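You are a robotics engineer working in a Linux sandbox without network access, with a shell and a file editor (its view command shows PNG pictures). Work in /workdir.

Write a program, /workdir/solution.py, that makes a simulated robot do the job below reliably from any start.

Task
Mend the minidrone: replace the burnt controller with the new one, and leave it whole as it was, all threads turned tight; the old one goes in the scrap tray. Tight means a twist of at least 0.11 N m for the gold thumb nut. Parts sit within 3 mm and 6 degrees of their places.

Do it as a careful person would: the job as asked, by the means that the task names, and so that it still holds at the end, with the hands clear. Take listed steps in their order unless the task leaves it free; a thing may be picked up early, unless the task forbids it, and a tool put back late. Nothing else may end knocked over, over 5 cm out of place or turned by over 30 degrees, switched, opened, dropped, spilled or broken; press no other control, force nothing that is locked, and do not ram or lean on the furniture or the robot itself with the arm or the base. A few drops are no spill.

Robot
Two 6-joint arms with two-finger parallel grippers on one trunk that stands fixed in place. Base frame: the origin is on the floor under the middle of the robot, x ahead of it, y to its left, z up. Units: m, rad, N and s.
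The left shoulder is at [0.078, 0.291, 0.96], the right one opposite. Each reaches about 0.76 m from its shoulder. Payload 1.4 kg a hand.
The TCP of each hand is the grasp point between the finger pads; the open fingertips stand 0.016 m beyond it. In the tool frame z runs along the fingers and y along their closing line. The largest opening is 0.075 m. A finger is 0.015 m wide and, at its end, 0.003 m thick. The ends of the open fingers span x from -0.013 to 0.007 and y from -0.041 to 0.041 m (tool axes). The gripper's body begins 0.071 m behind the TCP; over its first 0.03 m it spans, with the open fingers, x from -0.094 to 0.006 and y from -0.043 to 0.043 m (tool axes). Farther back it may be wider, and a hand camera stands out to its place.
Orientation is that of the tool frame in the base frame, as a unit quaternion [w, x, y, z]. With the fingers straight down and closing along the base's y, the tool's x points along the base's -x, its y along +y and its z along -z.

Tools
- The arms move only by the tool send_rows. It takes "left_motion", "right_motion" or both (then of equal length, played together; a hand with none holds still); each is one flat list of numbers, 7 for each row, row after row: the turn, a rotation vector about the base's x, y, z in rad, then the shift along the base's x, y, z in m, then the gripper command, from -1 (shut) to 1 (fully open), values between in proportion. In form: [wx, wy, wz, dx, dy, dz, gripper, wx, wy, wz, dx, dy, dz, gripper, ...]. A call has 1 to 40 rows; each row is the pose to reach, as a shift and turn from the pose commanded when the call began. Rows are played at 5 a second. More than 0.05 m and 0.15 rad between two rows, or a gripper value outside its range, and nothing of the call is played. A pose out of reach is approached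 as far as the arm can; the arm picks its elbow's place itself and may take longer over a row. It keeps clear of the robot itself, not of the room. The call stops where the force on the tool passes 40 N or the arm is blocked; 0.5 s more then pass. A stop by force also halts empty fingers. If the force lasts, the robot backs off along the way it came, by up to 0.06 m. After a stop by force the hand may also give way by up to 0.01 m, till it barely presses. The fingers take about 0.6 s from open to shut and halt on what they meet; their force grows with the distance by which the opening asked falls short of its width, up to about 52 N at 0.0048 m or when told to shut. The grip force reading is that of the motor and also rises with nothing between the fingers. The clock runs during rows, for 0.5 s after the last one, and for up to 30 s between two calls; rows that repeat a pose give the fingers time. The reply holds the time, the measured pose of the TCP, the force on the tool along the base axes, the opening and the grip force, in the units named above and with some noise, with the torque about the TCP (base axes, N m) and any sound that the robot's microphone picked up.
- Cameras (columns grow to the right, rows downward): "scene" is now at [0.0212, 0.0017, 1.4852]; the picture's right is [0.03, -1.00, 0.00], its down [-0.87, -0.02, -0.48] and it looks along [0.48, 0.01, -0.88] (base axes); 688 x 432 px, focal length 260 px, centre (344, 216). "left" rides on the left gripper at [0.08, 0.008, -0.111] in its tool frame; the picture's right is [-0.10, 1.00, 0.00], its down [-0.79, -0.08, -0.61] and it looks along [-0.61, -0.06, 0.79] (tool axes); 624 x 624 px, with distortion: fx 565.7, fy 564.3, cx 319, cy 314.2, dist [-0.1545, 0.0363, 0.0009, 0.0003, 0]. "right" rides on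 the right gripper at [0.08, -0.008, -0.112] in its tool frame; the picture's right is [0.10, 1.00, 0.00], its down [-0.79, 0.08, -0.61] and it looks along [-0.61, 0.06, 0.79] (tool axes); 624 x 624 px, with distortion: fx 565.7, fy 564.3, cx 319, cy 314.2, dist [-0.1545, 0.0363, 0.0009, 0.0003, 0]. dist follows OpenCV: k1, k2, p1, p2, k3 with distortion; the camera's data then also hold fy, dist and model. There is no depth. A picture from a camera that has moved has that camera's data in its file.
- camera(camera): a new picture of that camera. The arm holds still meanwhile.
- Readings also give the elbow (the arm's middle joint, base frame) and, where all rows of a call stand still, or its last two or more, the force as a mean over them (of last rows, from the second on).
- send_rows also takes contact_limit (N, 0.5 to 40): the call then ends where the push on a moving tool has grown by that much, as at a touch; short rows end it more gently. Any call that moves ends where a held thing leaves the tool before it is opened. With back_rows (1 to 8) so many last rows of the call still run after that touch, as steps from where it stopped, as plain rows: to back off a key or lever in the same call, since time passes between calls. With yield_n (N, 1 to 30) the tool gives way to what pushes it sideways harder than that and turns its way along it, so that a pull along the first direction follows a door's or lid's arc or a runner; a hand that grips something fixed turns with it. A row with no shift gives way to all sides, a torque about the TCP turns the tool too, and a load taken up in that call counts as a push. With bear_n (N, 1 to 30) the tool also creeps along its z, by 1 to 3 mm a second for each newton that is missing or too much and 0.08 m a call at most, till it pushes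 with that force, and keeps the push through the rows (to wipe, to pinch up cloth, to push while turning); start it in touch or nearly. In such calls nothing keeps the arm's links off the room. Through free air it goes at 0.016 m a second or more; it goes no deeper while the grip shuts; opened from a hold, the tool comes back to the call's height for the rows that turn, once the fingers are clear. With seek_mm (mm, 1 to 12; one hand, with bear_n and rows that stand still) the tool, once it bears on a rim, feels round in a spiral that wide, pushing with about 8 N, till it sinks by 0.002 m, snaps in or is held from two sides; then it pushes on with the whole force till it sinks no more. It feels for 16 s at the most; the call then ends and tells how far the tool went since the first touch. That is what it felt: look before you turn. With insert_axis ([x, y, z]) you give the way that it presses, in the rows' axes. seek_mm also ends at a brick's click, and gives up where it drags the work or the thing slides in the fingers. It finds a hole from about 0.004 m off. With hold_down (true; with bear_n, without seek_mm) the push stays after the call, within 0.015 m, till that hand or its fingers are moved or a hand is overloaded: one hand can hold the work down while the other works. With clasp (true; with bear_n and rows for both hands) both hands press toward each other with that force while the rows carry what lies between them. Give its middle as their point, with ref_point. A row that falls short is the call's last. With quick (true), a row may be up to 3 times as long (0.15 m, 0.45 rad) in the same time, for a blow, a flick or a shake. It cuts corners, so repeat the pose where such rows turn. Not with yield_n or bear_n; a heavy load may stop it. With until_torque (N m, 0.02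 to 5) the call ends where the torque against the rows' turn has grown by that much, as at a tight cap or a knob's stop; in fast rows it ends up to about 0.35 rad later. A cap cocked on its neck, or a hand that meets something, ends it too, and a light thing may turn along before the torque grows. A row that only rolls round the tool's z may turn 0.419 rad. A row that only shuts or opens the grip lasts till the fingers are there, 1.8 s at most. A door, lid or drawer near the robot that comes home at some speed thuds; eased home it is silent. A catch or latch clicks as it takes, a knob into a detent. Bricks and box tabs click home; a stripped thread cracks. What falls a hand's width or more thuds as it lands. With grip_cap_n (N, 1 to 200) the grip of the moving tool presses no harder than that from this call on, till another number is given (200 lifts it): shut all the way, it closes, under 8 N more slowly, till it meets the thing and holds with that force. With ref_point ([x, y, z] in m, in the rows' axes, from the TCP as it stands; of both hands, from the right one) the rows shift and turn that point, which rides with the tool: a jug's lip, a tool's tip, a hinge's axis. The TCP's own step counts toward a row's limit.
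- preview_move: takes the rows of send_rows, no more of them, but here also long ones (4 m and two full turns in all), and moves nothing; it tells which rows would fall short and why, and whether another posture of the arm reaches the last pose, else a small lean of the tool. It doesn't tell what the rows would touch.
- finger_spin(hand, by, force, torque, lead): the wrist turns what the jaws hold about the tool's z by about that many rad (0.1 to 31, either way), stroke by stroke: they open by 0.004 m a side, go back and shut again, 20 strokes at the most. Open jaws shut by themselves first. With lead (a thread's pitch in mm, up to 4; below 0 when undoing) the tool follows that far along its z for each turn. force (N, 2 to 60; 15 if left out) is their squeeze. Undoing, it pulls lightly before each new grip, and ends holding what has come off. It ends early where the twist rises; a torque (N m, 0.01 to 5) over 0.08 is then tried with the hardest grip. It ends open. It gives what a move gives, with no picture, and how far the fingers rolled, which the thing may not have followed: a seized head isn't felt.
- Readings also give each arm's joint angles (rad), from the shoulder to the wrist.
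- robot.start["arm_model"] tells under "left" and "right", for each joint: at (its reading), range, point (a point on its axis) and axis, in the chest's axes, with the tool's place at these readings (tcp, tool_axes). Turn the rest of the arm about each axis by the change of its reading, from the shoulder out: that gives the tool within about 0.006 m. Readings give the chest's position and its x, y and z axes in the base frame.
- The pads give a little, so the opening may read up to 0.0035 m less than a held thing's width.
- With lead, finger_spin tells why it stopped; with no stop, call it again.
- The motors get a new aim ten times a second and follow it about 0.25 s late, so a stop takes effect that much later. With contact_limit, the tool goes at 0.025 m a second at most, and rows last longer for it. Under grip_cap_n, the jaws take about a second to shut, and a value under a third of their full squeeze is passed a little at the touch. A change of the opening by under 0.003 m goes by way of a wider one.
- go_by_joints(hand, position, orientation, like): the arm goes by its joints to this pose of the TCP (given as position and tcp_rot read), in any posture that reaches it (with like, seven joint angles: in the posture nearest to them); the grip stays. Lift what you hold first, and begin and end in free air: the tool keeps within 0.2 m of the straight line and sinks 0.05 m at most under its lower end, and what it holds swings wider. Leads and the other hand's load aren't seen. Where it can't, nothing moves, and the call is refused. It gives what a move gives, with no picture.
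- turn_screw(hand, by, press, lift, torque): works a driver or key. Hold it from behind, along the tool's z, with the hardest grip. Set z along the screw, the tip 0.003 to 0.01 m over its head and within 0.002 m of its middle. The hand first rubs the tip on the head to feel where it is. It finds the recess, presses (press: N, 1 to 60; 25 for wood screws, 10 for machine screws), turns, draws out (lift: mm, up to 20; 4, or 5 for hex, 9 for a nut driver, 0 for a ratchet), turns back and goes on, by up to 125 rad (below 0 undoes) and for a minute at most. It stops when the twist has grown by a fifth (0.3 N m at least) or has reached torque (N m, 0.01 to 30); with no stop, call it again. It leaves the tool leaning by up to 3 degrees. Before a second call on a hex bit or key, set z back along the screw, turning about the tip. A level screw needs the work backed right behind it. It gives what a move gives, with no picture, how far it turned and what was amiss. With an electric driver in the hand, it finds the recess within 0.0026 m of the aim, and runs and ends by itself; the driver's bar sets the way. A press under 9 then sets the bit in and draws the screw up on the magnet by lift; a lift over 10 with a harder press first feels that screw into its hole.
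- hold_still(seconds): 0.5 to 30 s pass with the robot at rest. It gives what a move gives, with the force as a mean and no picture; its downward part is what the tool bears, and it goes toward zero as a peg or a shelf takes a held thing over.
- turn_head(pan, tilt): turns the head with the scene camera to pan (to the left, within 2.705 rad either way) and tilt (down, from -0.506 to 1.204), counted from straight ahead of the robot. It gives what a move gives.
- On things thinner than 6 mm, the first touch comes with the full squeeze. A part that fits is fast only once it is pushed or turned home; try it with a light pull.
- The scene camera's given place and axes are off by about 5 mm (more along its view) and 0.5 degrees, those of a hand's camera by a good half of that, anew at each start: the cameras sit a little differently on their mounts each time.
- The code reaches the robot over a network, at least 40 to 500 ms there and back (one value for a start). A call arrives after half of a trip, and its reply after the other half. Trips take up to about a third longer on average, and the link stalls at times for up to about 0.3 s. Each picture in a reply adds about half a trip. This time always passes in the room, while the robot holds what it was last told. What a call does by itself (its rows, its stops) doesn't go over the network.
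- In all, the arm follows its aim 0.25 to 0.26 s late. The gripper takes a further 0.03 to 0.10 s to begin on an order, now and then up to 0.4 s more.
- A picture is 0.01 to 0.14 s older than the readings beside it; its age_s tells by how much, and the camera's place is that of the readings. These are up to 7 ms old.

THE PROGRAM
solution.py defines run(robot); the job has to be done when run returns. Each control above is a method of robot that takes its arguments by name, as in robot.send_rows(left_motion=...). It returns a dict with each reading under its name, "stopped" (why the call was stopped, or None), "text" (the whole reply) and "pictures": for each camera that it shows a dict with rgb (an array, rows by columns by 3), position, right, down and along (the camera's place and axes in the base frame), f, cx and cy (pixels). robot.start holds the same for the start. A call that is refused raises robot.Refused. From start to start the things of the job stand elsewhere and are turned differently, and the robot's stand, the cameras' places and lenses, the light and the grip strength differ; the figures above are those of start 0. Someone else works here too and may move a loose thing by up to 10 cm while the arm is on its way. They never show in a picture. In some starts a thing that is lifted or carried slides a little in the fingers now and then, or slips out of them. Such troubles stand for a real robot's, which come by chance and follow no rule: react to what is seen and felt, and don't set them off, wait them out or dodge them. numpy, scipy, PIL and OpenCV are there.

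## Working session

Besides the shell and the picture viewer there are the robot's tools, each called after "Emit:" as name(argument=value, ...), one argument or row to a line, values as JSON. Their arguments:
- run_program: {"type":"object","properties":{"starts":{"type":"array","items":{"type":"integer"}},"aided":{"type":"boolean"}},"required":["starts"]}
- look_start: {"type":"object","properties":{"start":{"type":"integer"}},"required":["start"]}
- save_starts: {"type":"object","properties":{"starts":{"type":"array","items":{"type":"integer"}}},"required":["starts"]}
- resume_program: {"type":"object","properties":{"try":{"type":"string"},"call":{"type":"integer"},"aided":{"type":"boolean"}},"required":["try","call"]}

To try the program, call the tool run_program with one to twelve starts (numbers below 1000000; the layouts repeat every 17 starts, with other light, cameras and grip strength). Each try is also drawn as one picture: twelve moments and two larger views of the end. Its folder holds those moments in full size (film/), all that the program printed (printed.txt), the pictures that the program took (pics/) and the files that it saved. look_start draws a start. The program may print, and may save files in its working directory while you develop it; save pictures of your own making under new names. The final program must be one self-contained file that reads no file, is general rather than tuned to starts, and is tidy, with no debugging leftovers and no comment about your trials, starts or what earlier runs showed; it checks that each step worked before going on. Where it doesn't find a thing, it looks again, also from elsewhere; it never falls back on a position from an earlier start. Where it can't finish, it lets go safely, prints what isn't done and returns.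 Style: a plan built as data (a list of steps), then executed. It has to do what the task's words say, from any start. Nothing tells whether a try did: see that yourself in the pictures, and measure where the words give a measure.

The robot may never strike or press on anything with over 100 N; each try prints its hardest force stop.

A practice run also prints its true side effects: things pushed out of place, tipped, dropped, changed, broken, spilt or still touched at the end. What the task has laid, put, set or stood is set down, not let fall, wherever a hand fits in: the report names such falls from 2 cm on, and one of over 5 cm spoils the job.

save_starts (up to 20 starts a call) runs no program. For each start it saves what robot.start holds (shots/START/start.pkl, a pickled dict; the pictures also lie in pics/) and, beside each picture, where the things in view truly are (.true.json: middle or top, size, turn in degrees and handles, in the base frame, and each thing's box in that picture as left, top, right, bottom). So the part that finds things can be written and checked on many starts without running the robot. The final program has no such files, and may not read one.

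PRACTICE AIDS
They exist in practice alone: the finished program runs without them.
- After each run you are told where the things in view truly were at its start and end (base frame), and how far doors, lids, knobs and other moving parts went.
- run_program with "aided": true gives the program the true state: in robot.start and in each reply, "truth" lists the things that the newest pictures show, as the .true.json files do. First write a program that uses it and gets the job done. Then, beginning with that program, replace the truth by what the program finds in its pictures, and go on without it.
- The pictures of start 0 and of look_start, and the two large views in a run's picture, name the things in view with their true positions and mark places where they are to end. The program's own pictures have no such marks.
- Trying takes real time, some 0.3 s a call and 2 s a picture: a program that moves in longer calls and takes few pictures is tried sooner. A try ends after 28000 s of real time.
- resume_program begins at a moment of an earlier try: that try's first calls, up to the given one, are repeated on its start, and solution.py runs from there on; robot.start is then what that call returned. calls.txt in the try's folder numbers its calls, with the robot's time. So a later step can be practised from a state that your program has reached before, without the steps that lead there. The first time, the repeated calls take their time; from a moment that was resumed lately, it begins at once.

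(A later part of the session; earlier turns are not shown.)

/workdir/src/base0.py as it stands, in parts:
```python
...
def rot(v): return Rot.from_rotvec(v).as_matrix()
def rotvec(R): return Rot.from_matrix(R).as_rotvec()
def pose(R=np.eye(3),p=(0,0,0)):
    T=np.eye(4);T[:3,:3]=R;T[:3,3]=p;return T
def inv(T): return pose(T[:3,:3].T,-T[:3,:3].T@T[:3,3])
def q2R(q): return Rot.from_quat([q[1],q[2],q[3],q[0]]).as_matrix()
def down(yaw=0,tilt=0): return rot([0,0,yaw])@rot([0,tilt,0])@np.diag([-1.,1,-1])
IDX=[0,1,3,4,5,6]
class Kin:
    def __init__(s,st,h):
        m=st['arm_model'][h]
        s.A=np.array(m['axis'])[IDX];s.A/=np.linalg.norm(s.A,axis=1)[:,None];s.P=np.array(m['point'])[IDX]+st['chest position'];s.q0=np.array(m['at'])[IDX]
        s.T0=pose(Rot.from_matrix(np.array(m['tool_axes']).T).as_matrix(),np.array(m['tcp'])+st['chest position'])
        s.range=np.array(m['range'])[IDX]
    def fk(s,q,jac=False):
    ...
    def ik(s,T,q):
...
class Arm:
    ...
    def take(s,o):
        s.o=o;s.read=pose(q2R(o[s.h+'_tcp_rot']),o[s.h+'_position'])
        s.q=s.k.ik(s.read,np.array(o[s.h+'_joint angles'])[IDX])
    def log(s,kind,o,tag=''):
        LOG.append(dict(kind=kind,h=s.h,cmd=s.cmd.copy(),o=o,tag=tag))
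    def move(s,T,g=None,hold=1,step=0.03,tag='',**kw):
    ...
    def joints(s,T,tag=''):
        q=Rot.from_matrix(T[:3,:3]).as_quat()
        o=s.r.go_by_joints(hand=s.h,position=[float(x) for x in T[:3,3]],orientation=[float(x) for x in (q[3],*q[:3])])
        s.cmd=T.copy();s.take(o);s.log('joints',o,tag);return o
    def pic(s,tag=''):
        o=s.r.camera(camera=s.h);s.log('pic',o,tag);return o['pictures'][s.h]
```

View /workdir/tmp/a.png

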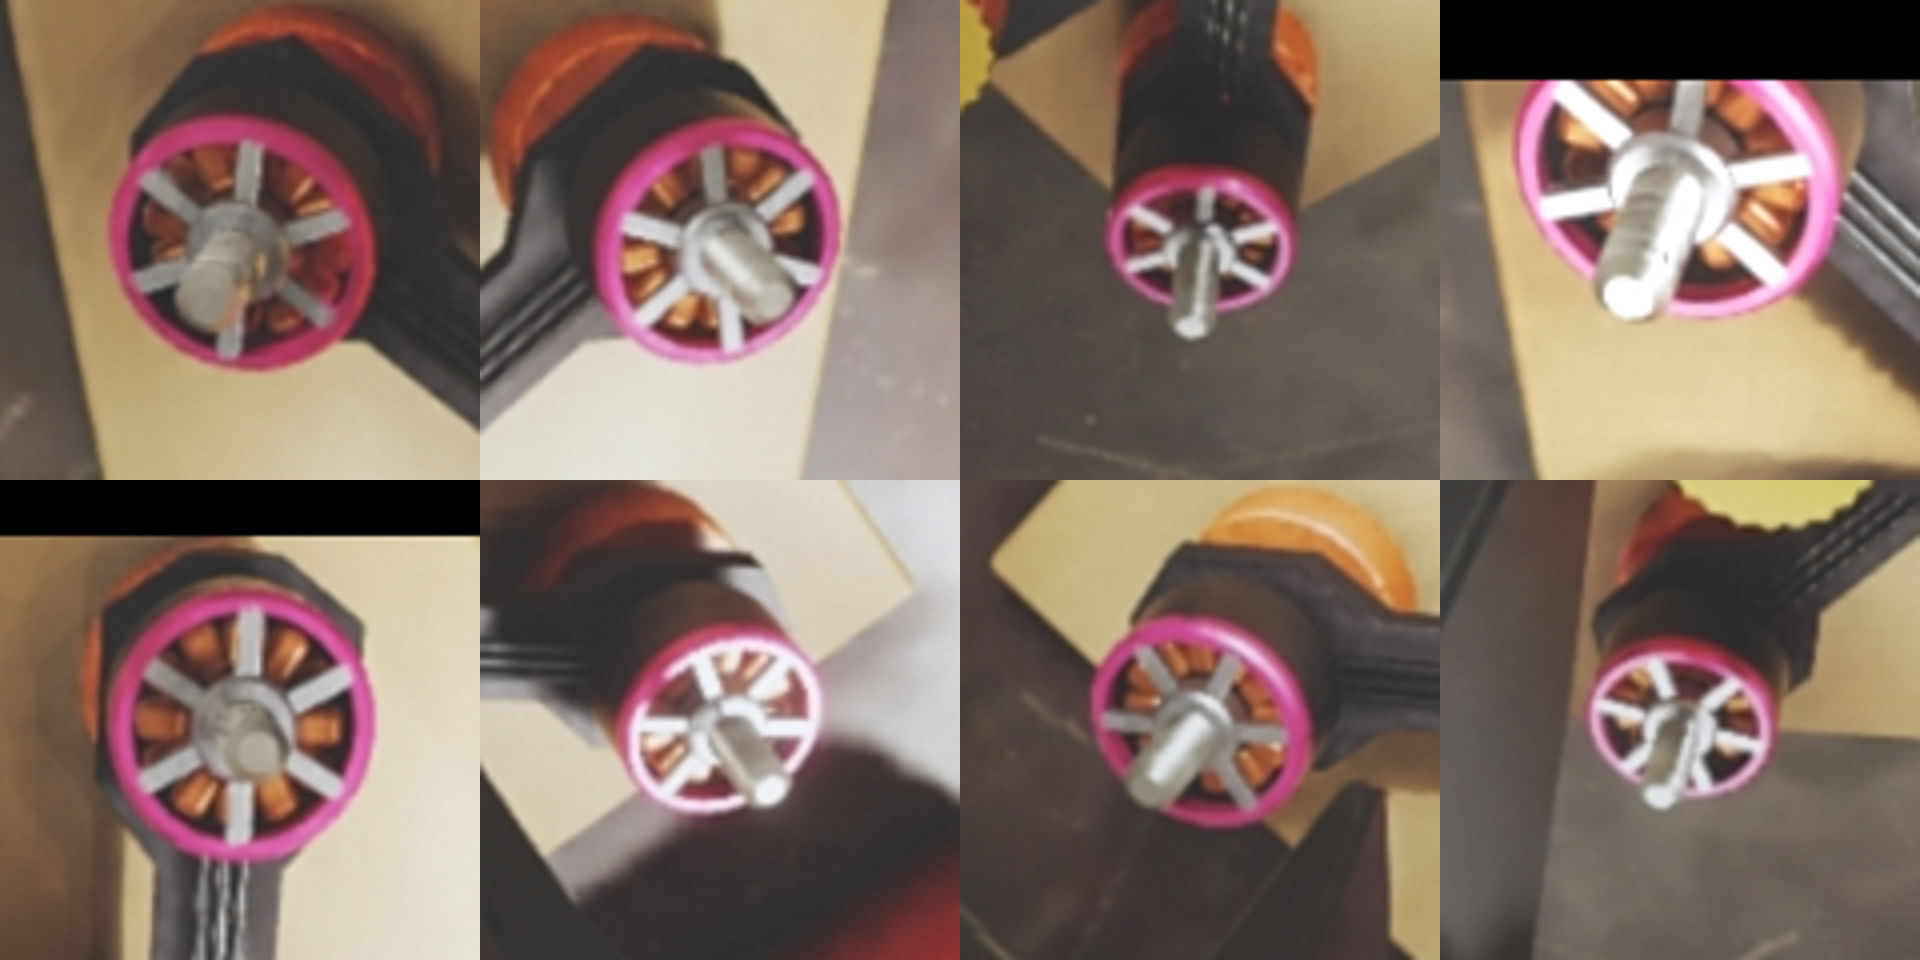

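View /workdir/tmp/b.png

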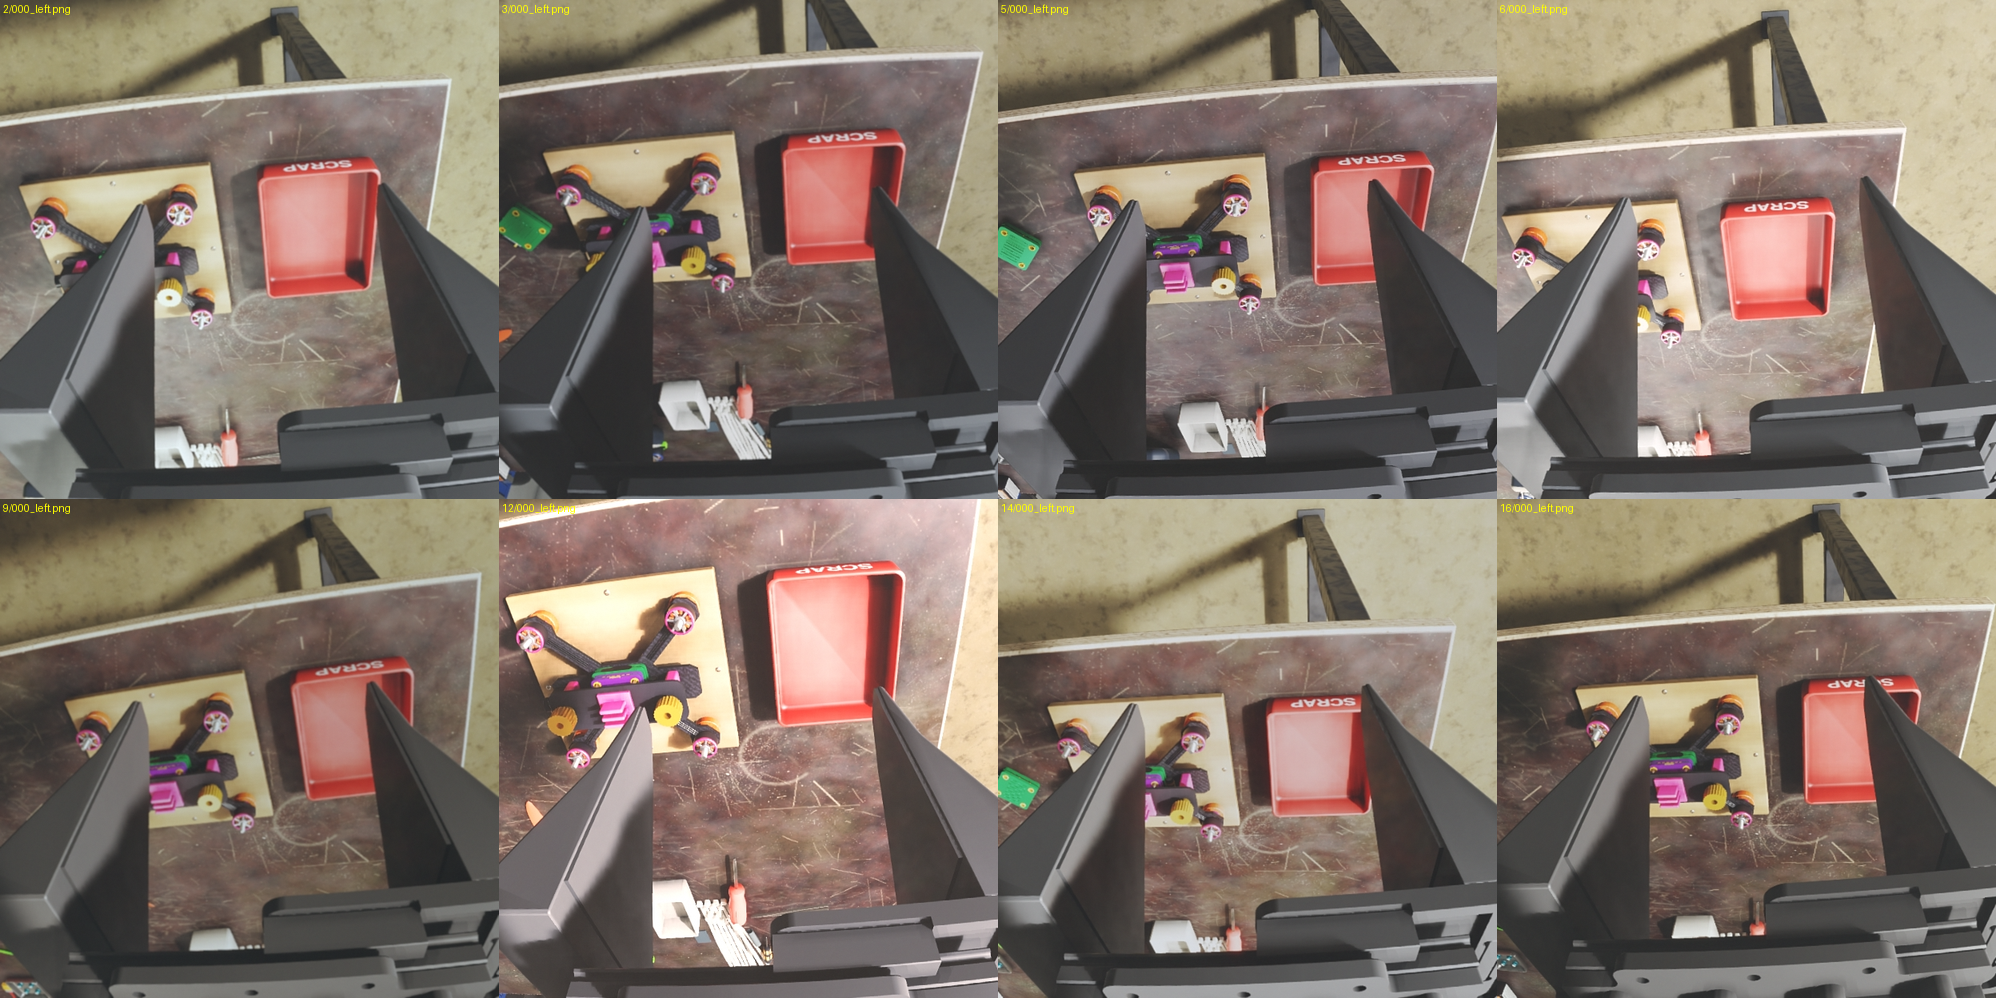

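```bash
cd /workdir; cat > src/vis0.py <<'EOF'
from scipy import ndimage
CH=dict(pink=(.5,-1,.5),wood=(.6,.4,-1),gold=(.5,.5,-1),green=(-.5,1,-.5),purple=(.2,-1,.8),light=(.4,.4,.2),red=(1,-.5,-.5),ring=(1,-.2,-.8),warm=(.7,.5,-.6))
class View:
    def __init__(s,pic):
        s.rgb=np.asarray(pic['rgb'],np.float32);s.h,s.w=s.rgb.shape[:2]
        s.f=np.array([pic['f'],pic.get('fy',pic['f'])]);s.c=np.array([pic['cx'],pic['cy']]);s.dist=np.array(pic.get('dist',np.zeros(5)),float)
        s.T=pose(Rot.from_matrix(np.array([pic['right'],pic['down'],pic['along']]).T).as_matrix(),pic['position'])
        s.smooth=cv2.GaussianBlur(s.rgb,(0,0),0.7)
    def px(s,X):
        z=np.maximum(X[...,2],1e-3);x=X[...,0]/z;y=X[...,1]/z;r=np.minimum(x*x+y*y,1.2);k1,k2,p1,p2,k3=s.dist
        g=1+r*(k1+r*(k2+r*k3))
        return np.stack([x*g+2*p1*x*y+p2*(r+2*x*x),y*g+p1*(r+2*y*y)+2*p2*x*y],-1)*s.f+s.c
    def ray(s,uv):
        K=np.array([[s.f[0],0,s.c[0]],[0,s.f[1],s.c[1]],[0,0,1]])
        n=cv2.undistortPoints(np.array(uv,float).reshape(-1,1,2),K,s.dist)[:,0]
        return np.c_[n,np.ones(len(n))]
    def at(s,uv):
        return cv2.remap(s.smooth,uv[...,0].astype(np.float32),uv[...,1].astype(np.float32),cv2.INTER_CUBIC,borderMode=cv2.BORDER_REPLICATE)
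def apply(T,X): return X@T[:3,:3].T+T[:3,3]
def circle(r,c=(0,0),n=24):
    a=np.arange(n)*2*np.pi/n;return np.c_[np.cos(a),np.sin(a)]*r+c
def rect(a,b,r=0.,c=(0,0)):
    P=[]
    for i,(sx,sy) in enumerate([(1,1),(-1,1),(-1,-1),(1,-1)]):
        for t in (np.linspace(0,1,4) if r else [0]):
            an=(i+t)*np.pi/2;P.append([sx*(a-r)+r*np.cos(an),sy*(b-r)+r*np.sin(an)])
    return np.array(P)+c
class Prism:
    def __init__(s,name,poly,z0,z1,ch=None,sign=1,mode='sil',step=0.0015,solid=True):
        s.name=name;s.poly=np.array(poly,float);s.z0=z0;s.z1=z1;s.ch=ch;s.sign=sign;s.mode=mode;s.solid=solid
        e=np.roll(s.poly,-1,0)-s.poly;L=np.linalg.norm(e,axis=1);s.t=e/L[:,None];s.n=np.c_[s.t[:,1],-s.t[:,0]];s.d=(s.n*s.poly).sum(1)
        k=np.maximum(1,np.round(L/step).astype(int));s.side=np.repeat(np.arange(len(L)),k)
        s.pts=s.poly[s.side]+e[s.side]*np.concatenate([(np.arange(m)+.5)/m for m in k])[:,None];s.step=step
        s.planes=np.r_[np.c_[s.n,np.zeros(len(L)),-s.d],[[0,0,1,-z1],[0,0,-1,z0]]]
    def edges(s,eye):
        front=s.n@eye[:2]>s.d;f=front[s.side]
        z=np.where(f,s.z0,s.z1) if s.mode=='sil' else np.full(len(f),s.z1)
        X=np.c_[s.pts,z];t=np.c_[s.t[s.side],0*z]
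        if s.mode=='far': X,t=X[~f],t[~f]
        if s.mode in('sil','far') and s.z1-s.z0>2*s.step:
            zs=np.arange(s.z0+s.step,s.z1-s.step/2,s.step)
            for i in np.nonzero(front!=np.roll(front,1))[0]:
                X=np.r_[X,np.c_[np.tile(s.poly[i],(len(zs),1)),zs]];t=np.r_[t,np.tile([0,0,-1. if front[i] else 1.],(len(zs),1))]
        return X,t
def hidden(eye,X,planes,grow=0.):
    a=planes[:,:3]@eye+planes[:,3]-grow;b=(X-eye)@planes[:,:3].T
    with np.errstate(divide='ignore',invalid='ignore'): t=-a/b
    lo=np.where(b<0,t,0).max(1);hi=np.where(b>0,t,1).min(1)
    return (lo<hi)&(lo<0.995)
def samples(view,C,model,extra=()):
    """C: model->camera"""
    eye=inv(C)[:3,3];X=[];t=[];g=[]
    for i,p in enumerate(model):
        if p.ch:
            a,b=p.edges(eye);X.append(a);t.append(b);g.append(np.full(len(a),i))
    X=np.concatenate(X);t=np.concatenate(t);g=np.concatenate(g)
    Xc=apply(C,X);uv=view.px(Xc);ok=(Xc[:,2]>0.02)&(uv>4).all(1)&(uv<[view.w-5,view.h-5]).all(1)
    X,t,g=X[ok],t[ok],g[ok];ok=np.ones(len(X),bool)
    for i,p in enumerate(model):
        if p.solid: ok&=~(hidden(eye,X,p.planes)&(g!=i))
    for pl in extra: ok&=~hidden(np.zeros(3),apply(C,X),pl)
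    return X[ok],t[ok],g[ok]
def normals(view,C,X,t):
    uv=view.px(apply(C,X));d=view.px(apply(C,X+t*1e-4))-uv;d/=np.linalg.norm(d,axis=1)[:,None]+1e-12
    return uv,np.c_[-d[:,1],d[:,0]]
def search(view,uv,n,W,reach):
    s=np.arange(-reach-1,reach+1.01,0.5)
    v=np.einsum('nsc,nc->ns',view.at(uv[:,None]+s[None,:,None]*n[:,None]),W)
    gr=v[:,:-2]-v[:,2:];s=s[1:-1]
    k=np.clip((gr*np.exp(-.5*(s/reach)**2)).argmax(1),1,len(s)-2);i=np.arange(len(k))
    for _ in range(2): k=np.clip(k+(gr[i,k+1]>gr[i,k])-(gr[i,k-1]>gr[i,k]),1,len(s)-2)
    a,b,c=gr[i,k-1],gr[i,k],gr[i,k+1];good=(b>=a)&(b>=c)
    return s[k]+0.25*(a-c)/np.minimum(a-2*b+c,-1e-6)*good,b*good
def weights(model,g): return np.array([np.array(CH[p.ch])*p.sign if p.ch else np.zeros(3) for p in model])[g]
def fit(view,C,model,sig=(0.01,0.1),reaches=(12,8,5,3,2,2),extra=()):
    C0=C.copy();x=np.zeros(6)
    ctr=apply(C0,np.array([0,0,model[0].z1]))
    def at(x): return pose(rot(x[3:]),ctr+x[:3]-rot(x[3:])@ctr)@C0
    P=np.diag(1/np.repeat(sig,3)**2)
    for reach in reaches:
        C=at(x);X,t,g=samples(view,C,model,extra);uv,n=normals(view,C,X,t)
        off,st=search(view,uv,n,weights(model,g),reach)
        tgt=uv+off[:,None]*n;w0=np.clip((st-2)/8,0,1)
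        for _ in range(3):
            r=lambda x:((view.px(apply(at(x),X))-tgt)*n).sum(1)
            r0=r(x);J=np.stack([(r(x+1e-5*e)-r0)/1e-5 for e in np.eye(6)],1)
            w=w0/(1+(r0/(reach/4))**2)**2
            x=x-np.linalg.solve(J.T@(J*w[:,None])+P,J.T@(w*r0)+P@x)
    return at(x),dict(X=X,g=g,tgt=tgt,n=n,w=w,w0=w0,r=r0,uv=uv,cov=np.linalg.inv(J.T@(J*w[:,None])+P))
def coarse(view,C,model,span=80,turns=(0,),scales=(1,),extra=()):
    X,t,g=samples(view,C,model,extra);uv,n=normals(view,C,X,t);W=weights(model,g)
    im=cv2.GaussianBlur(cv2.resize(view.rgb,None,fx=.25,fy=.25,interpolation=cv2.INTER_AREA),(0,0),0.8)
    G=np.concatenate([np.gradient(im,axis=1),np.gradient(im,axis=0)],2);m=span//4+40
    G=np.pad(G,((m,m),(m,m),(0,0)));k=span//4;best=(-1e9,)
    mid=uv.mean(0);coef=-np.c_[W*n[:,:1],W*n[:,1:]].astype(np.float32)
    for a in turns:
        for sc in scales:
            R2=rot([0,0,a])[:2,:2];p=np.round(((uv-mid)@R2.T*sc+mid-1.5)/4).astype(int)+m
            S=np.zeros((2*k+1,2*k+1),np.float32)
            for (u,v),c in zip(p,coef): S+=np.clip(G[v-k:v+k+1,u-k:u+k+1]@c,-3,8)
            j,i=np.unravel_index(S.argmax(),S.shape)
            if S.max()>best[0]: best=(S.max(),a,sc,np.array([i-k,j-k])*4.)
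    _,a,sc,d=best
    r0,r1=view.ray([mid,mid+d]);r0/=np.linalg.norm(r0);r1/=np.linalg.norm(r1)
    depth=np.linalg.norm(apply(C,X).mean(0))
    return pose(rot(np.cross(r0,r1))@rot(r0*a))@pose(p=r0*depth*(1/sc-1))@C
def draw(view,infos,fn,scale=2):
    im=cv2.resize(view.rgb.astype(np.uint8),None,fx=scale,fy=scale,interpolation=cv2.INTER_CUBIC)
    for I in infos:
        for p,w in zip(I['uv'],I['w']): cv2.circle(im,tuple(np.round((p+.5)*scale-.5).astype(int)),1,(0,255,255) if w>0.3 else (255,0,0),-1)
    if fn: cv2.imwrite(fn,im[...,::-1])
    return im
EOF
cat > tmp/t1.py <<'EOF'
import sys; exec(open('src/base0.py').read()); exec(open('src/vis0.py').read())
def drone(m):
    M=[Prism('wood',rect(m[0],m[0]),0.780,m[1],'wood',mode='sil',step=0.003)]
    for sx in (-1,1):
        for sy in (-1,1):
            c=(sx*0.058,sy*0.058)
            M+=[Prism('ring',circle(m[2],c),m[3],m[4],'pink'),Prism('motor',circle(0.0095,c),0.79,m[3]-0.001)]
    M+=[Prism('canopy',rect(0.018,0.054),0.80,0.834)]+[Prism('nut',circle(m[5],(0,y)),0.853,0.853,'gold',mode='top') for y in(-0.042,0.042)]
    return M
m=np.array([0.083,0.789,0.0103,0.818,0.820,0.0098])
if __name__=='__main__':
    st,LOG=pickle.load(open('runs/004_start2/log.pkl','rb'))
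    D=pose(p=[0.434,-0.04,0]);M=drone(m);E=np.eye(4);first=True
    for e in LOG:
        if e['kind']!='pic': continue
        v=View(e['o']['pictures']['right']);C=inv(v.T@E)@D;t0=time.time()
        if first: C=coarse(v,C,M,turns=(-.08,-.04,0,.04,.08),scales=(.93,1,1.07))
        C,I=fit(v,C,M);E=inv(v.T)@D@inv(C)
        tcp=inv(C)[:3,3]
        W=D@inv(C)@inv(v.T);p=apply(v.T,np.array([0,-0.005,0.137]))
        print(e['tag'],np.degrees(rotvec(W[:3,:3])).round(2),((apply(W,p)-p)*1000).round(2),int(I['w'].sum()),len(I['w']),round(time.time()-t0,2))
        if first: draw(v,[I],'tmp/a.png')
        first=False
EOF
python3 tmp/t1.py
```

```text
sweep [ 3.8  -0.71 -5.3 ] [-7.54  2.38 -5.83] 137 291 0.09
sweep [ 3.89 -1.01 -5.49] [-7.11  2.29 -6.93] 139 340 0.04
sweep [ 3.47 -1.01 -5.18] [-9.51  2.67 -6.84] 144 349 0.04
sweep [ 3.41 -0.89 -5.07] [-10.56   2.07  -6.47] 147 346 0.04
sweep [ 3.46 -0.67 -5.  ] [-10.36   1.85  -6.02] 128 333 0.04
sweep [ 3.72 -0.38 -4.73] [-10.04   2.1   -5.23] 138 278 0.03
sweep [ 4.01 -0.32 -4.98] [-8.01  0.99 -4.97] 137 272 0.03
sweep [ 4.08 -0.44 -5.13] [-7.51  1.43 -5.09] 141 269 0.03
back0+1 [ 3.76 -0.5  -5.02] [-8.45  2.31 -5.36] 135 269 0.03
back0-1 [ 3.88 -0.51 -4.8 ] [-9.44  3.37 -5.2 ] 132 266 0.03
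back1+1 [ 3.61 -0.65 -4.93] [-9.82  2.89 -6.16] 130 299 0.03
back1-1 [ 3.87 -0.54 -4.88] [-9.76  3.05 -5.5 ] 142 273 0.04
back2+1 [ 3.77 -0.57 -4.98] [-10.     2.63  -5.89] 128 285 0.03
back2-1 [ 3.85 -0.52 -4.93] [-9.8   2.81 -5.77] 132 282 0.04
back3+1 [ 3.77 -0.37 -4.85] [-9.64  2.87 -5.02] 133 276 0.03
back3-1 [ 3.97 -0.31 -4.76] [-9.1   3.24 -4.6 ] 123 258 0.03
back4+1 [ 3.89 -0.52 -4.89] [-8.39  2.4  -5.02] 129 274 0.03
back4-1 [ 3.99 -0.26 -4.79] [-9.06  3.29 -4.68] 130 259 0.03
back5+1 [ 3.85 -0.38 -4.87] [-9.    3.06 -5.04] 130 264 0.03
back5-1 [ 3.95 -0.32 -4.78] [-8.78  3.07 -4.84] 132 263 0.03
```

View /workdir/tmp/a.png

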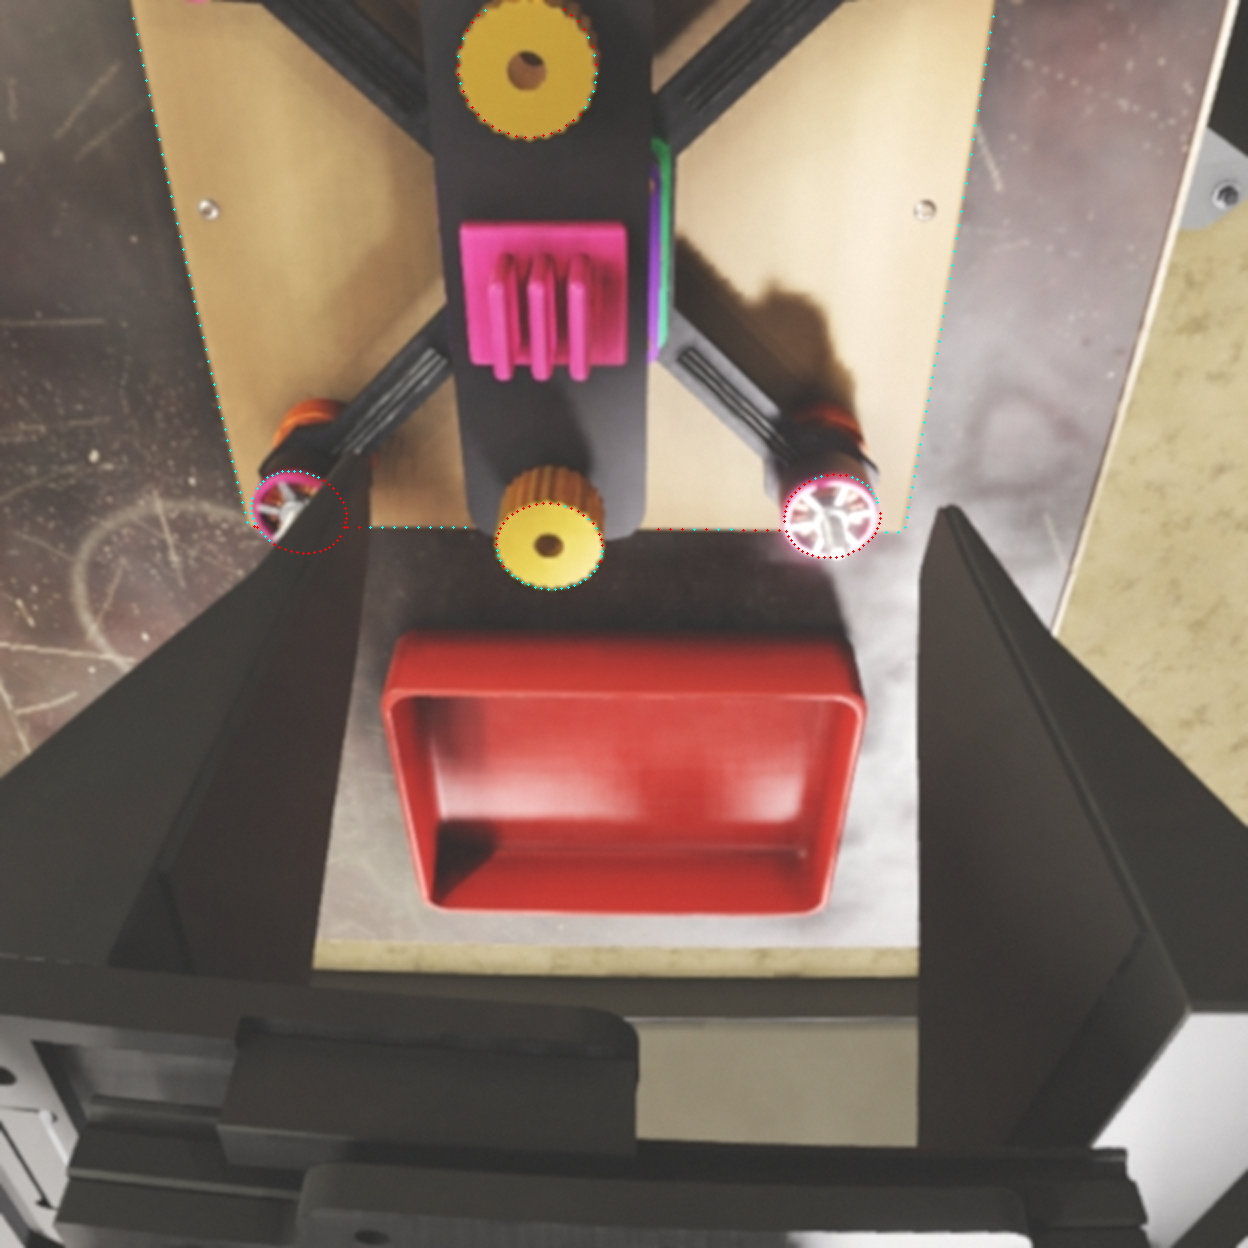

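```bash
cd /workdir; cat src/base0.py > solution.py; cat >> solution.py <<'EOF'
def run(robot):
    T={t['name']:t for t in robot.start['truth'] if 'centre' in t}
    c=np.array(T['minidrone frame']['centre'])
    L=Arm(robot,'left');R=Arm(robot,'right')
    L.move(pose(down(),[0.3,0.35,1.0]))
    P=pose(down(np.pi/2,-0.35),[c[0],c[1]-0.02,0.90])
    R.move(P)
    o=R.joints(P,'sync')
    q0=R.k.ik(P,R.q)
    seq=np.r_[np.arange(1,21),np.arange(19,-21,-1),np.arange(-19,1)]
    sc=np.array([1.0,2.5,2.5,-2,2,2])*1e-3
    for i,a in enumerate(seq):
        R.move(R.k.fk(q0+a*sc),hold=0,tag='sweep')
        if i%5==4: R.pic('sweep')
    for yaw,tilt,dx,dy,z in [(0.6,-0.35,0,-0.042,0.88),(1.2,-0.35,0,-0.042,0.88),(0,-0.35,0,-0.042,0.88),(0.6,-0.35,0,0.042,0.88),(0.6,-0.35,0,0.042,0.93),(1.57,-0.35,0,0.03,0.88),(1.57,0,0,0.03,0.90),(0,0,0,0,0.9),(0,0,0.04,0,0.95),(0,-0.35,0.04,0,0.90),(-0.8,-0.35,0,0,0.9)]:
        R.move(pose(down(yaw,tilt),[c[0]+dx,c[1]+dy,z]),hold=2,tag='pose');R.pic('pose')
    pickle.dump((robot.start,LOG),open('log.pkl','wb'))
EOF
```

```text
(no output)
```

Emit:
run_program(
  starts=[1,3,7],
  aided=true,
)

```text
start 1: the program ran to its end; ended at 109 s after 121 calls; force stops 0; side effects: none; picture: runs/005_start1/film.png
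truly, at the start (base frame, m): new controller middle [0.407, -0.203, 0.784], turned -63.0 degrees; purple flight board middle [0.384, -0.04, 0.82], turned -90.0 degrees; canopy plate middle [0.384, -0.04, 0.842], turned -90.0 degrees; gold thumb nut middle [0.384, 0.002, 0.844], turned -90.0 degrees; gold thumb nut middle [0.384, -0.082, 0.844], turned -90.0 degrees; burnt controller middle [0.384, -0.036, 0.811], turned -90.0 degrees; scrap tray top [0.371, 0.132, 0.784], turned 90.0 degrees; scrap tray middle [0.371, 0.132, 0.794], turned -90.0 degrees; minidrone frame middle [0.384, -0.04, 0.815], turned -90.0 degrees; orange left-turning propeller middle [0.576, -0.2, 0.783], turned -171.0 degrees; orange right-turning propeller middle [0.561, -0.342, 0.783], turned -134.0 degrees
truly, at the end (base frame, m): new controller middle [0.407, -0.203, 0.784], turned -63.0 degrees; purple flight board middle [0.384, -0.04, 0.82], turned -90.0 degrees; canopy plate middle [0.384, -0.04, 0.842], turned -90.0 degrees; gold thumb nut middle [0.384, 0.002, 0.844], turned -90.0 degrees; gold thumb nut middle [0.384, -0.082, 0.844], turned -90.0 degrees; burnt controller middle [0.384, -0.036, 0.811], turned -90.0 degrees; scrap tray top [0.371, 0.132, 0.784], turned 90.0 degrees; minidrone frame middle [0.384, -0.04, 0.815], turned -90.0 degrees; scrap tray middle [0.371, 0.132, 0.794], turned -90.0 degrees; orange left-turning propeller middle [0.576, -0.2, 0.783], turned -171.0 degrees; orange right-turning propeller middle [0.561, -0.342, 0.783], turned -134.0 degrees; white parts tray middle [0.726, -0.076, 0.797], turned 92.0 degrees; red screwdriver middle [0.701, 0.014, 0.792], turned 175.0 degrees; green left-turning propeller middle [0.665, -0.291, 0.783], turned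 152.0 degrees; steel tweezers middle [0.772, 0.079, 0.782], turned 96.0 degrees; capacitor middle [0.571, -0.451, 0.79], turned -170.0 degrees
truly, parts that move: arm switch turns from -16 (shut) to 16 (open) degrees: -16 at the start, -16 to -16 on the way, -16 at the end

start 3: the program ran to its end; ended at 112 s after 121 calls; force stops 0; side effects: none; picture: runs/005_start3/film.png
truly, at the start (base frame, m): new controller middle [0.435, -0.183, 0.784], turned 127.0 degrees; purple flight board middle [0.434, -0.04, 0.82], turned -90.0 degrees; canopy plate middle [0.434, -0.04, 0.842], turned -90.0 degrees; gold thumb nut middle [0.434, 0.002, 0.844], turned -90.0 degrees; gold thumb nut middle [0.434, -0.082, 0.844], turned -90.0 degrees; burnt controller middle [0.434, -0.036, 0.811], turned -90.0 degrees; scrap tray top [0.421, 0.132, 0.784], turned 90.0 degrees; scrap tray middle [0.421, 0.132, 0.794], turned -90.0 degrees; minidrone frame middle [0.434, -0.04, 0.815], turned -90.0 degrees; orange left-turning propeller middle [0.626, -0.2, 0.783], turned -171.0 degrees; orange right-turning propeller middle [0.611, -0.342, 0.783], turned -134.0 degrees
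truly, at the end (base frame, m): new controller middle [0.435, -0.183, 0.784], turned 127.0 degrees; purple flight board middle [0.433, -0.04, 0.82], turned -90.0 degrees; canopy plate middle [0.433, -0.04, 0.842], turned -90.0 degrees; gold thumb nut middle [0.433, 0.002, 0.844], turned -90.0 degrees; gold thumb nut middle [0.433, -0.082, 0.844], turned -90.0 degrees; burnt controller middle [0.433, -0.036, 0.811], turned -90.0 degrees; scrap tray top [0.421, 0.132, 0.784], turned 90.0 degrees; minidrone frame middle [0.433, -0.04, 0.815], turned -90.0 degrees; scrap tray middle [0.421, 0.132, 0.794], turned -90.0 degrees; orange left-turning propeller middle [0.626, -0.2, 0.783], turned -171.0 degrees; white parts tray middle [0.776, -0.076, 0.797], turned 92.0 degrees; red screwdriver middle [0.751, 0.014, 0.792], turned 175.0 degrees; orange right-turning propeller middle [0.611, -0.342, 0.783], turned -134.0 degrees; green left-turning propeller middle [0.715, -0.291, 0.783], turned 152.0 degrees; steel tweezers middle [0.822, 0.079, 0.782], turned 96.0 degrees
truly, parts that move: transmitter model wheel turns from 0 (shut) to 360 (open) degrees: -0 at the start, -0 to -0 on the way, -0 at the end

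start 7: the program ran to its end; ended at 130 s after 121 calls; force stops 0; side effects: none; picture: runs/005_start7/film.png
truly, at the start (base frame, m): new controller middle [0.391, -0.143, 0.784], turned 51.0 degrees; purple flight board middle [0.384, 0.01, 0.82], turned -90.0 degrees; canopy plate middle [0.384, 0.01, 0.842], turned -90.0 degrees; gold thumb nut middle [0.384, 0.052, 0.844], turned -90.0 degrees; gold thumb nut middle [0.384, -0.032, 0.844], turned -90.0 degrees; burnt controller middle [0.384, 0.014, 0.811], turned -90.0 degrees; scrap tray top [0.371, 0.182, 0.784], turned 90.0 degrees; minidrone frame middle [0.384, 0.01, 0.815], turned -90.0 degrees; scrap tray middle [0.371, 0.182, 0.794], turned -90.0 degrees; orange left-turning propeller middle [0.576, -0.15, 0.783], turned -171.0 degrees; orange right-turning propeller middle [0.561, -0.292, 0.783], turned -134.0 degrees
truly, at the end (base frame, m): new controller middle [0.391, -0.143, 0.784], turned 51.0 degrees; purple flight board middle [0.383, 0.01, 0.82], turned -90.0 degrees; canopy plate middle [0.383, 0.01, 0.842], turned -90.0 degrees; gold thumb nut middle [0.383, 0.052, 0.844], turned -90.0 degrees; gold thumb nut middle [0.383, -0.032, 0.844], turned -90.0 degrees; burnt controller middle [0.383, 0.014, 0.811], turned -90.0 degrees; scrap tray top [0.371, 0.182, 0.784], turned 90.0 degrees; minidrone frame middle [0.383, 0.01, 0.815], turned -90.0 degrees; scrap tray middle [0.371, 0.182, 0.794], turned -90.0 degrees; orange left-turning propeller middle [0.576, -0.15, 0.783], turned -171.0 degrees; orange right-turning propeller middle [0.561, -0.292, 0.783], turned -134.0 degrees; white parts tray middle [0.726, -0.026, 0.797], turned 92.0 degrees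; red screwdriver middle [0.701, 0.063, 0.792], turned 175.0 degrees; green left-turning propeller middle [0.665, -0.242, 0.783], turned 152.0 degrees; steel tweezers middle [0.772, 0.129, 0.782], turned 96.0 degrees
truly, parts that move: roll stick turns from 0 (shut) to 22 (open) degrees: -0 at the start, -0 to -0 on the way, -0 at the end
```

```bash
ls /workdir/runs
```

```text
002_start1
003_start1
004_start2
005_start1
005_start3
005_start7
```

```bash
cd /workdir; ls -la --time-style=full-iso runs/005_*/log.pkl; cat > tmp/an2.py <<'EOF'
import sys; exec(open('src/base0.py').read()); exec(open('src/vis0.py').read())
sys.argv=sys.argv+[0]
src=open('tmp/t1.py').read(); exec(src[src.index('def drone'):src.index('if __name__')])
def fuse(k,o,h):
    qr=np.array(o[h+'_joint angles'])[IDX];F,J=k.fk(qr,True)
    e=np.r_[np.array(o[h+'_position'])-F[:3,3],rotvec(q2R(o[h+'_tcp_rot'])@F[:3,:3].T)]
    W=1/np.array([.07e-3]*3+[.6e-3]*3)
    return qr+np.linalg.lstsq(np.r_[J*W[:,None],np.eye(6)/.5e-3],np.r_[e*W,np.zeros(6)],rcond=None)[0]
st,LOG=pickle.load(open(sys.argv[1]+'/log.pkl','rb'))
c=[t for t in st['truth'] if t['name']=='minidrone frame'][0]['centre']
k=Kin(st,'right');q0=None;D=pose(p=[c[0]-.0005,c[1],0]);M=drone(m);dl=np.zeros(6);first=True
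p0=st['pictures']['right'];TC=inv(k.T0)@View(p0).T
for e in LOG:
    if e['h']!='right': continue
    o=e['o']
    if e['kind']=='pic':
        v=View(o['pictures']['right']);qq=k.ik(v.T@inv(TC),q);C=inv(k.fk(qq+dl)@TC)@D
        if first or e['tag']=='pose': C=coarse(v,C,M,turns=(-.08,-.04,0,.04,.08),scales=(.93,1,1.07))
        C,I=fit(v,C,M);first=False
        dl=k.ik(D@inv(C)@inv(TC),qq)-qq
        print(' '*60,'delta',np.round(dl*1000,1),int(I['w'].sum()))
        continue
    q=fuse(k,o,'right');qc=k.ik(e['cmd'],q)
    if q0 is None: q0=qc
    print('%-5s'%(e['tag']),np.round((q-q0)*1000,1),'lag',np.round((qc-q)*1000).astype(int))
EOF
python3 tmp/an2.py runs/005_start1
```

```text
-rw-r--r-- 1 agent agent 35281451 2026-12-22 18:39:19.116594969 +0000 runs/005_start1/log.pkl
-rw-r--r-- 1 agent agent 35290690 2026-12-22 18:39:20.724594897 +0000 runs/005_start3/log.pkl
-rw-r--r-- 1 agent agent 35249969 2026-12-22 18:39:39.572594051 +0000 runs/005_start7/log.pkl
      [ -5.3 -20.6  16.8  20.9  24.2  24.6] lag [  5  21 -17 -21 -24 -25]
sync  [ -5.4 -20.   14.5  19.2  19.   18. ] lag [  5  20 -14 -19 -19 -18]
sweep [ -5.2 -19.6  13.6  17.5  16.6  15.9] lag [  6  22 -11 -20 -15 -14]
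sweep [ -4.7 -19.4  13.5  13.2  17.1  16.4] lag [  7  24  -8 -17 -13 -12]
sweep [ -4.2 -14.   12.8  12.   17.3  17.5] lag [  7  21  -5 -18 -11 -11]
sweep [ -4.4 -14.3  13.7   8.7  16.5  17.6] lag [  8  24  -4 -17  -8 -10]
sweep [-2.9 -9.1 14.2  6.3 16.7 18. ] lag [  8  22  -2 -16  -7  -8]
                                                             delta [ -10.8   66.4 -113.5  147.6   37.5   16.1] 52
sweep [-2.1 -9.1 14.6  3.  17.  17.3] lag [  8  24   0 -15  -5  -5]
sweep [-1.3 -8.1 14.1 -0.1 17.6 17.7] lag [  8  26   3 -14  -4  -4]
sweep [ 1.3 -6.7 14.2 -2.3 17.6 17.6] lag [  7  27   6 -14  -2  -2]
sweep [ 1.6  1.2 15.4 -3.2 17.4 17.4] lag [  7  21   7 -15   1   1]
sweep [ 1.8  1.4 15.5 -3.3 17.3 17.5] lag [  8  24   9 -17   3   2]
                                                             delta [ -11.2   67.8 -111.   143.7   33.7   16. ] 55
sweep [ 1.9  1.9 17.7 -6.9 17.3 17.5] lag [  9  26  10 -15   5   4]
sweep [ 4.2  8.3 18.2 -8.2 17.7 19.4] lag [  8  22  12 -16   6   5]
sweep [  5.9   8.4  22.2 -12.3  19.   19.4] lag [  7  24  10 -14   7   7]
sweep [  6.5  20.7  23.5 -14.2  19.2  20.1] lag [  7  14  12 -14   9   8]
sweep [  7.3  20.8  23.7 -14.3  19.2  19.3] lag [  8  17  14 -16  11  11]
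                                                             delta [ -11.7   69.  -113.4  145.7   33.5   14.3] 51
sweep [  7.9  21.3  27.  -15.5  19.3  20. ] lag [  8  19  13 -16  13  12]
sweep [  8.8  21.3  28.4 -16.5  19.3  20.9] lag [  8  21  14 -18  15  13]
sweep [  9.4  21.   28.9 -16.1  19.2  21.1] lag [  9  24  16 -20  17  15]
sweep [  9.5  22.1  36.1 -19.8  19.2  20.8] lag [ 10  25  11 -18  19  17]
sweep [ 10.6  24.3  42.6 -24.9  19.4  22.3] lag [  9  26   7 -15  21  18]
                                                             delta [ -11.9   69.5 -115.9  148.9   32.4   12.9] 51
sweep [ 10.7  24.6  42.5 -26.4  19.3  22.4] lag [  8  23   5 -12  19  16]
sweep [ 10.6  24.6  42.8 -26.4  19.3  22.4] lag [  7  20   2 -10  17  14]
sweep [ 10.9  24.5  42.6 -26.4  20.4  22.5] lag [ 6 18  0 -8 14 11]
sweep [ 11.1  24.4  42.7 -26.3  20.4  22.6] lag [ 5 16 -3 -6 12  9]
sweep [ 10.7  24.4  42.4 -26.3  19.3  22.4] lag [ 4 13 -5 -4 11  8]
                                                             delta [ -11.3   67.8 -113.   146.7   34.3   13.6] 54
sweep [ 10.7  24.2  42.3 -26.2  19.3  22.4] lag [ 3 11 -7 -2  9  6]
sweep [ 10.2  24.6  41.6 -25.4  19.2  21.1] lag [ 3  8 -9 -1  7  5]
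sweep [ 10.8  24.3  41.  -26.   18.9  21.4] lag [  1   6 -11   2   5   3]
sweep [ 10.4  24.2  41.1 -25.9  19.   21.2] lag [  1   3 -14   4   3   1]
sweep [  8.7  24.1  40.7 -25.8  18.8  21.2] lag [  1   1 -16   6   1  -1]
                                                             delta [  -7.7   69.1 -115.6  150.2   38.9   13.3] 53
sweep [  8.8  23.9  40.4 -25.1  18.8  21.2] lag [  0  -1 -18   7  -1  -3]
sweep [  8.9  23.4  39.6 -25.2  18.7  21.3] lag [ -1  -3 -20   9  -3  -5]
sweep [  7.4  22.9  34.  -24.7  18.6  21. ] lag [  0  -5 -17  11  -5  -7]
sweep [  6.8  22.5  34.3 -24.9  17.4  20.8] lag [ -1  -7 -19  13  -5  -9]
sweep [  6.2  22.4  33.7 -24.9  18.1  20. ] lag [ -1 -10 -21  15  -8 -10]
                                                             delta [  -5.8   69.1 -114.4  148.5   38.2   15. ] 50
sweep [  6.1  22.9  23.9 -22.7  18.5  20.4] lag [ -2 -13 -14  15 -11 -12]
sweep [  5.3  22.6  21.5 -19.2  18.8  19.9] lag [ -2 -15 -14  13 -13 -14]
sweep [  4.4  21.7  21.6 -19.3  17.4  16.1] lag [ -2 -17 -17  15 -13 -12]
sweep [  4.4  21.6  20.8 -17.5  17.5  13.7] lag [ -3 -19 -18  15 -15 -12]
sweep [  4.7  21.5  10.3 -11.6  16.9  14.8] lag [ -5 -22 -10  12 -17 -15]
                                                             delta [  -4.9   65.9 -107.9  143.    39.1   16.3] 48
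sweep [  4.5  21.1   9.8 -10.7  17.3  11.1] lag [ -5 -24 -12  13 -19 -13]
sweep [  3.9  20.7   9.2 -11.   11.9  10.6] lag [ -6 -26 -14  15 -16 -15]
sweep [ 3.8 20.6  7.2 -8.9 12.  10.6] lag [ -7 -28 -15  15 -18 -17]
sweep [ 3.8 20.1  6.7 -9.  12.6 10.5] lag [ -8 -30 -17  17 -21 -19]
sweep [ 3.1 19.9  5.9 -5.2  9.9  6.1] lag [ -8 -32 -18  15 -20 -16]
                                                             delta [  -4.2   69.3 -109.5  143.1   36.8   15.4] 53
sweep [ 2.2 19.5  4.1 -5.1  2.7  3.8] lag [ -8 -34 -19  17 -15 -16]
sweep [ 1.9 16.9  0.6 -1.8  2.5  4.4] lag [ -9 -34 -18  16 -16 -18]
sweep [ 1.8  7.2 -1.1 -1.4  1.5  3.9] lag [-10 -27 -19  17 -18 -20]
sweep [ 0.6  6.6 -1.6 -0.4  2.   3.9] lag [-10 -29 -21  18 -20 -22]
sweep [ 0.3  6.8 -9.6  3.3 -0.7 -5.2] lag [-10 -32 -15  17 -19 -15]
                                                             delta [  -4.4   67.7 -103.9  137.3   34.3   16.8] 50
sweep [  0.3   6.2 -10.9   4.5  -0.   -4.7] lag [-11 -34 -17  17 -22 -17]
sweep [ -3.2  -1.8 -10.4   3.3  -6.8  -5.2] lag [ -9 -28 -20  21 -17 -19]
sweep [ -5.8  -1.  -11.5   6.   -8.6  -7.1] lag [ -7 -32 -21  20 -17 -19]
sweep [ -5.   -1.4 -21.7  14.4  -9.2 -12.3] lag [ -9 -34 -13  14 -19 -16]
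sweep [ -6.   -1.6 -24.2  18.2 -11.5 -14.6] lag [ -9 -36 -13  12 -19 -15]
                                                             delta [ -5.6  65.2 -96.9 129.9  30.1  18. ] 48
sweep [-11.5  -4.7 -24.   19.  -18.8 -16.9] lag [ -4 -35 -16  13 -13 -15]
sweep [-11.9  -4.6 -28.3  21.5 -20.1 -19.2] lag [ -5 -38 -14  13 -14 -15]
sweep [-11.6 -17.5 -29.3  22.3 -19.1 -22. ] lag [ -6 -28 -16  14 -17 -14]
sweep [-11.8 -18.3 -29.3  22.2 -20.6 -23.7] lag [ -7 -29 -18  16 -17 -14]
sweep [-12.3 -19.2 -30.2  23.4 -21.4 -23.8] lag [ -8 -31 -20  17 -19 -16]
                                                             delta [  -9.4   66.5 -100.4  131.8   26.8   35.8] 45
sweep [-12.1 -19.  -31.5  24.2 -21.3 -24.2] lag [ -7 -28 -16  14 -17 -14]
sweep [-12.2 -19.1 -31.7  24.2 -21.3 -24.2] lag [ -6 -26 -13  12 -15 -12]
sweep [-12.  -19.  -31.8  24.1 -21.3 -24.1] lag [ -5 -23 -11  10 -13 -10]
sweep [-12.1 -19.  -31.6  24.  -20.7 -23.7] lag [ -4 -21  -8   8 -11  -8]
sweep [-11.7 -18.8 -31.5  24.  -21.4 -24. ] lag [ -3 -19  -6   6  -9  -6]
                                                             delta [ -13.5   67.6 -102.9  133.4   23.1   38.9] 60
sweep [-11.9 -19.  -31.6  24.1 -21.3 -24.1] lag [ -2 -16  -3   4  -7  -4]
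sweep [-10.7 -18.9 -31.4  23.9 -21.  -22.5] lag [ -2 -14  -1   2  -5  -3]
sweep [-10.3 -19.  -31.6  24.  -21.1 -22.3] lag [ -2 -11   2   0  -3  -2]
sweep [-10.1 -19.5 -30.3  22.8 -21.2 -22.2] lag [-1 -8  3 -1 -1  0]
sweep [ -8.7 -18.8 -30.3  22.2 -21.  -21.7] lag [-1 -6  5 -2  1  2]
                                                             delta [ -15.2   71.3 -111.1  139.8   22.9   38.8] 59
sweep [ -9.7 -18.8 -30.3  22.3 -21.2 -22.1] lag [ 1 -4  8 -4  3  4]
sweep [ -7.4 -17.9 -30.7  22.7 -20.3 -21.3] lag [-1 -2 11 -7  4  5]
sweep [ -7.6 -17.7 -30.7  22.6 -20.4 -20.2] lag [ 1  0 13 -9  6  6]
sweep [ -7.2 -17.7 -24.1  22.1 -20.1 -20.5] lag [  1   3   9 -10   8   8]
sweep [ -7.1 -17.7 -23.9  22.1 -20.1 -20.5] lag [  2   5  11 -12  10  10]
                                                             delta [ -16.8   73.1 -116.6  145.    23.    38.6] 58
sweep [ -5.8 -17.1 -23.3  22.5 -19.5 -21.1] lag [  2   7  13 -14  12  13]
sweep [ -5.8 -17.  -20.9  22.  -20.  -20.1] lag [  3   9  13 -16  14  14]
sweep [ -5.  -17.3 -16.2  19.2 -17.6 -12.9] lag [  3  12  11 -15  14   9]
sweep [ -4.9 -17.  -14.9  18.8 -17.6 -12.9] lag [  4  14  12 -17  16  11]
sweep [ -4.8 -16.3  -8.9  15.7 -14.  -13.8] lag [  5  16   9 -16  14  14]
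                                                             delta [ -19.5   71.5 -117.4  146.8   21.5   38.8] 65
pose  [  -9.   -51.9  198.6 -254.7  268.6  912.4] lag [ -5 -32  16 -21  14  16]
                                                             delta [-34.2  15.8 -26.6  90.9 -16.4  12.4] 99
pose  [ -29.4  -54.5  196.  -217.9   97.   350. ] lag [ -8  -5 -22  22 -15 -16]
                                                             delta [-40.9  30.1 -43.6  98.2 -12.7   5.7] 132
pose  [   2.   -50.9  193.2 -217.5  465.9 1503.2] lag [  8 -10 -17  17  19  19]
                                                             delta [-32.4  16.8 -21.5  71.5 -20.1  17.9] 101
pose  [ 144.1   84.7  -49.8 -198.7  350.5 1097.7] lag [  6  25 -23  20 -11 -15]
                                                             delta [-36.6   7.1 -13.9  80.3 -11.6  16.5] 115
pose  [ 143.9   82.8 -202.3  -15.6  350.1 1096.3] lag [  6  -7 -20  20 -11 -14]
                                                             delta [-37.5   7.1  -7.8  74.1 -14.5  13.8] 127
pose  [ 104.2  101.9 -118.2  -61.1   38.6  115.7] lag [ -7  26   7  17 -17 -16]
                                                             delta [-45.2  31.4 -49.3 105.1 -15.9   1.9] 94
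pose  [ 192.8  342.5 -559.3  392.5  268.   152. ] lag [  2  36 -40  33  18  14]
                                                             delta [-44.6  30.  -57.2  95.3  -8.9   5. ] 98
pose  [  14.6  336.9 -478.7  387.4  272.2 1532.3] lag [ -5 -35  13 -19  14  19]
                                                             delta [-20.5  31.1 -59.7 103.4  -3.3  25.3] 161Traceback (most recent call last):
  File "/workdir/tmp/an2.py", line 25, in <module>
    print('%-5s'%(e['tag']),np.round((q-q0)*1000,1),'lag',np.round((qc-q)*1000).astype(int))
                                                                    ~~^~
TypeError: unsupported operand type(s) for -: 'NoneType' and 'float'
```

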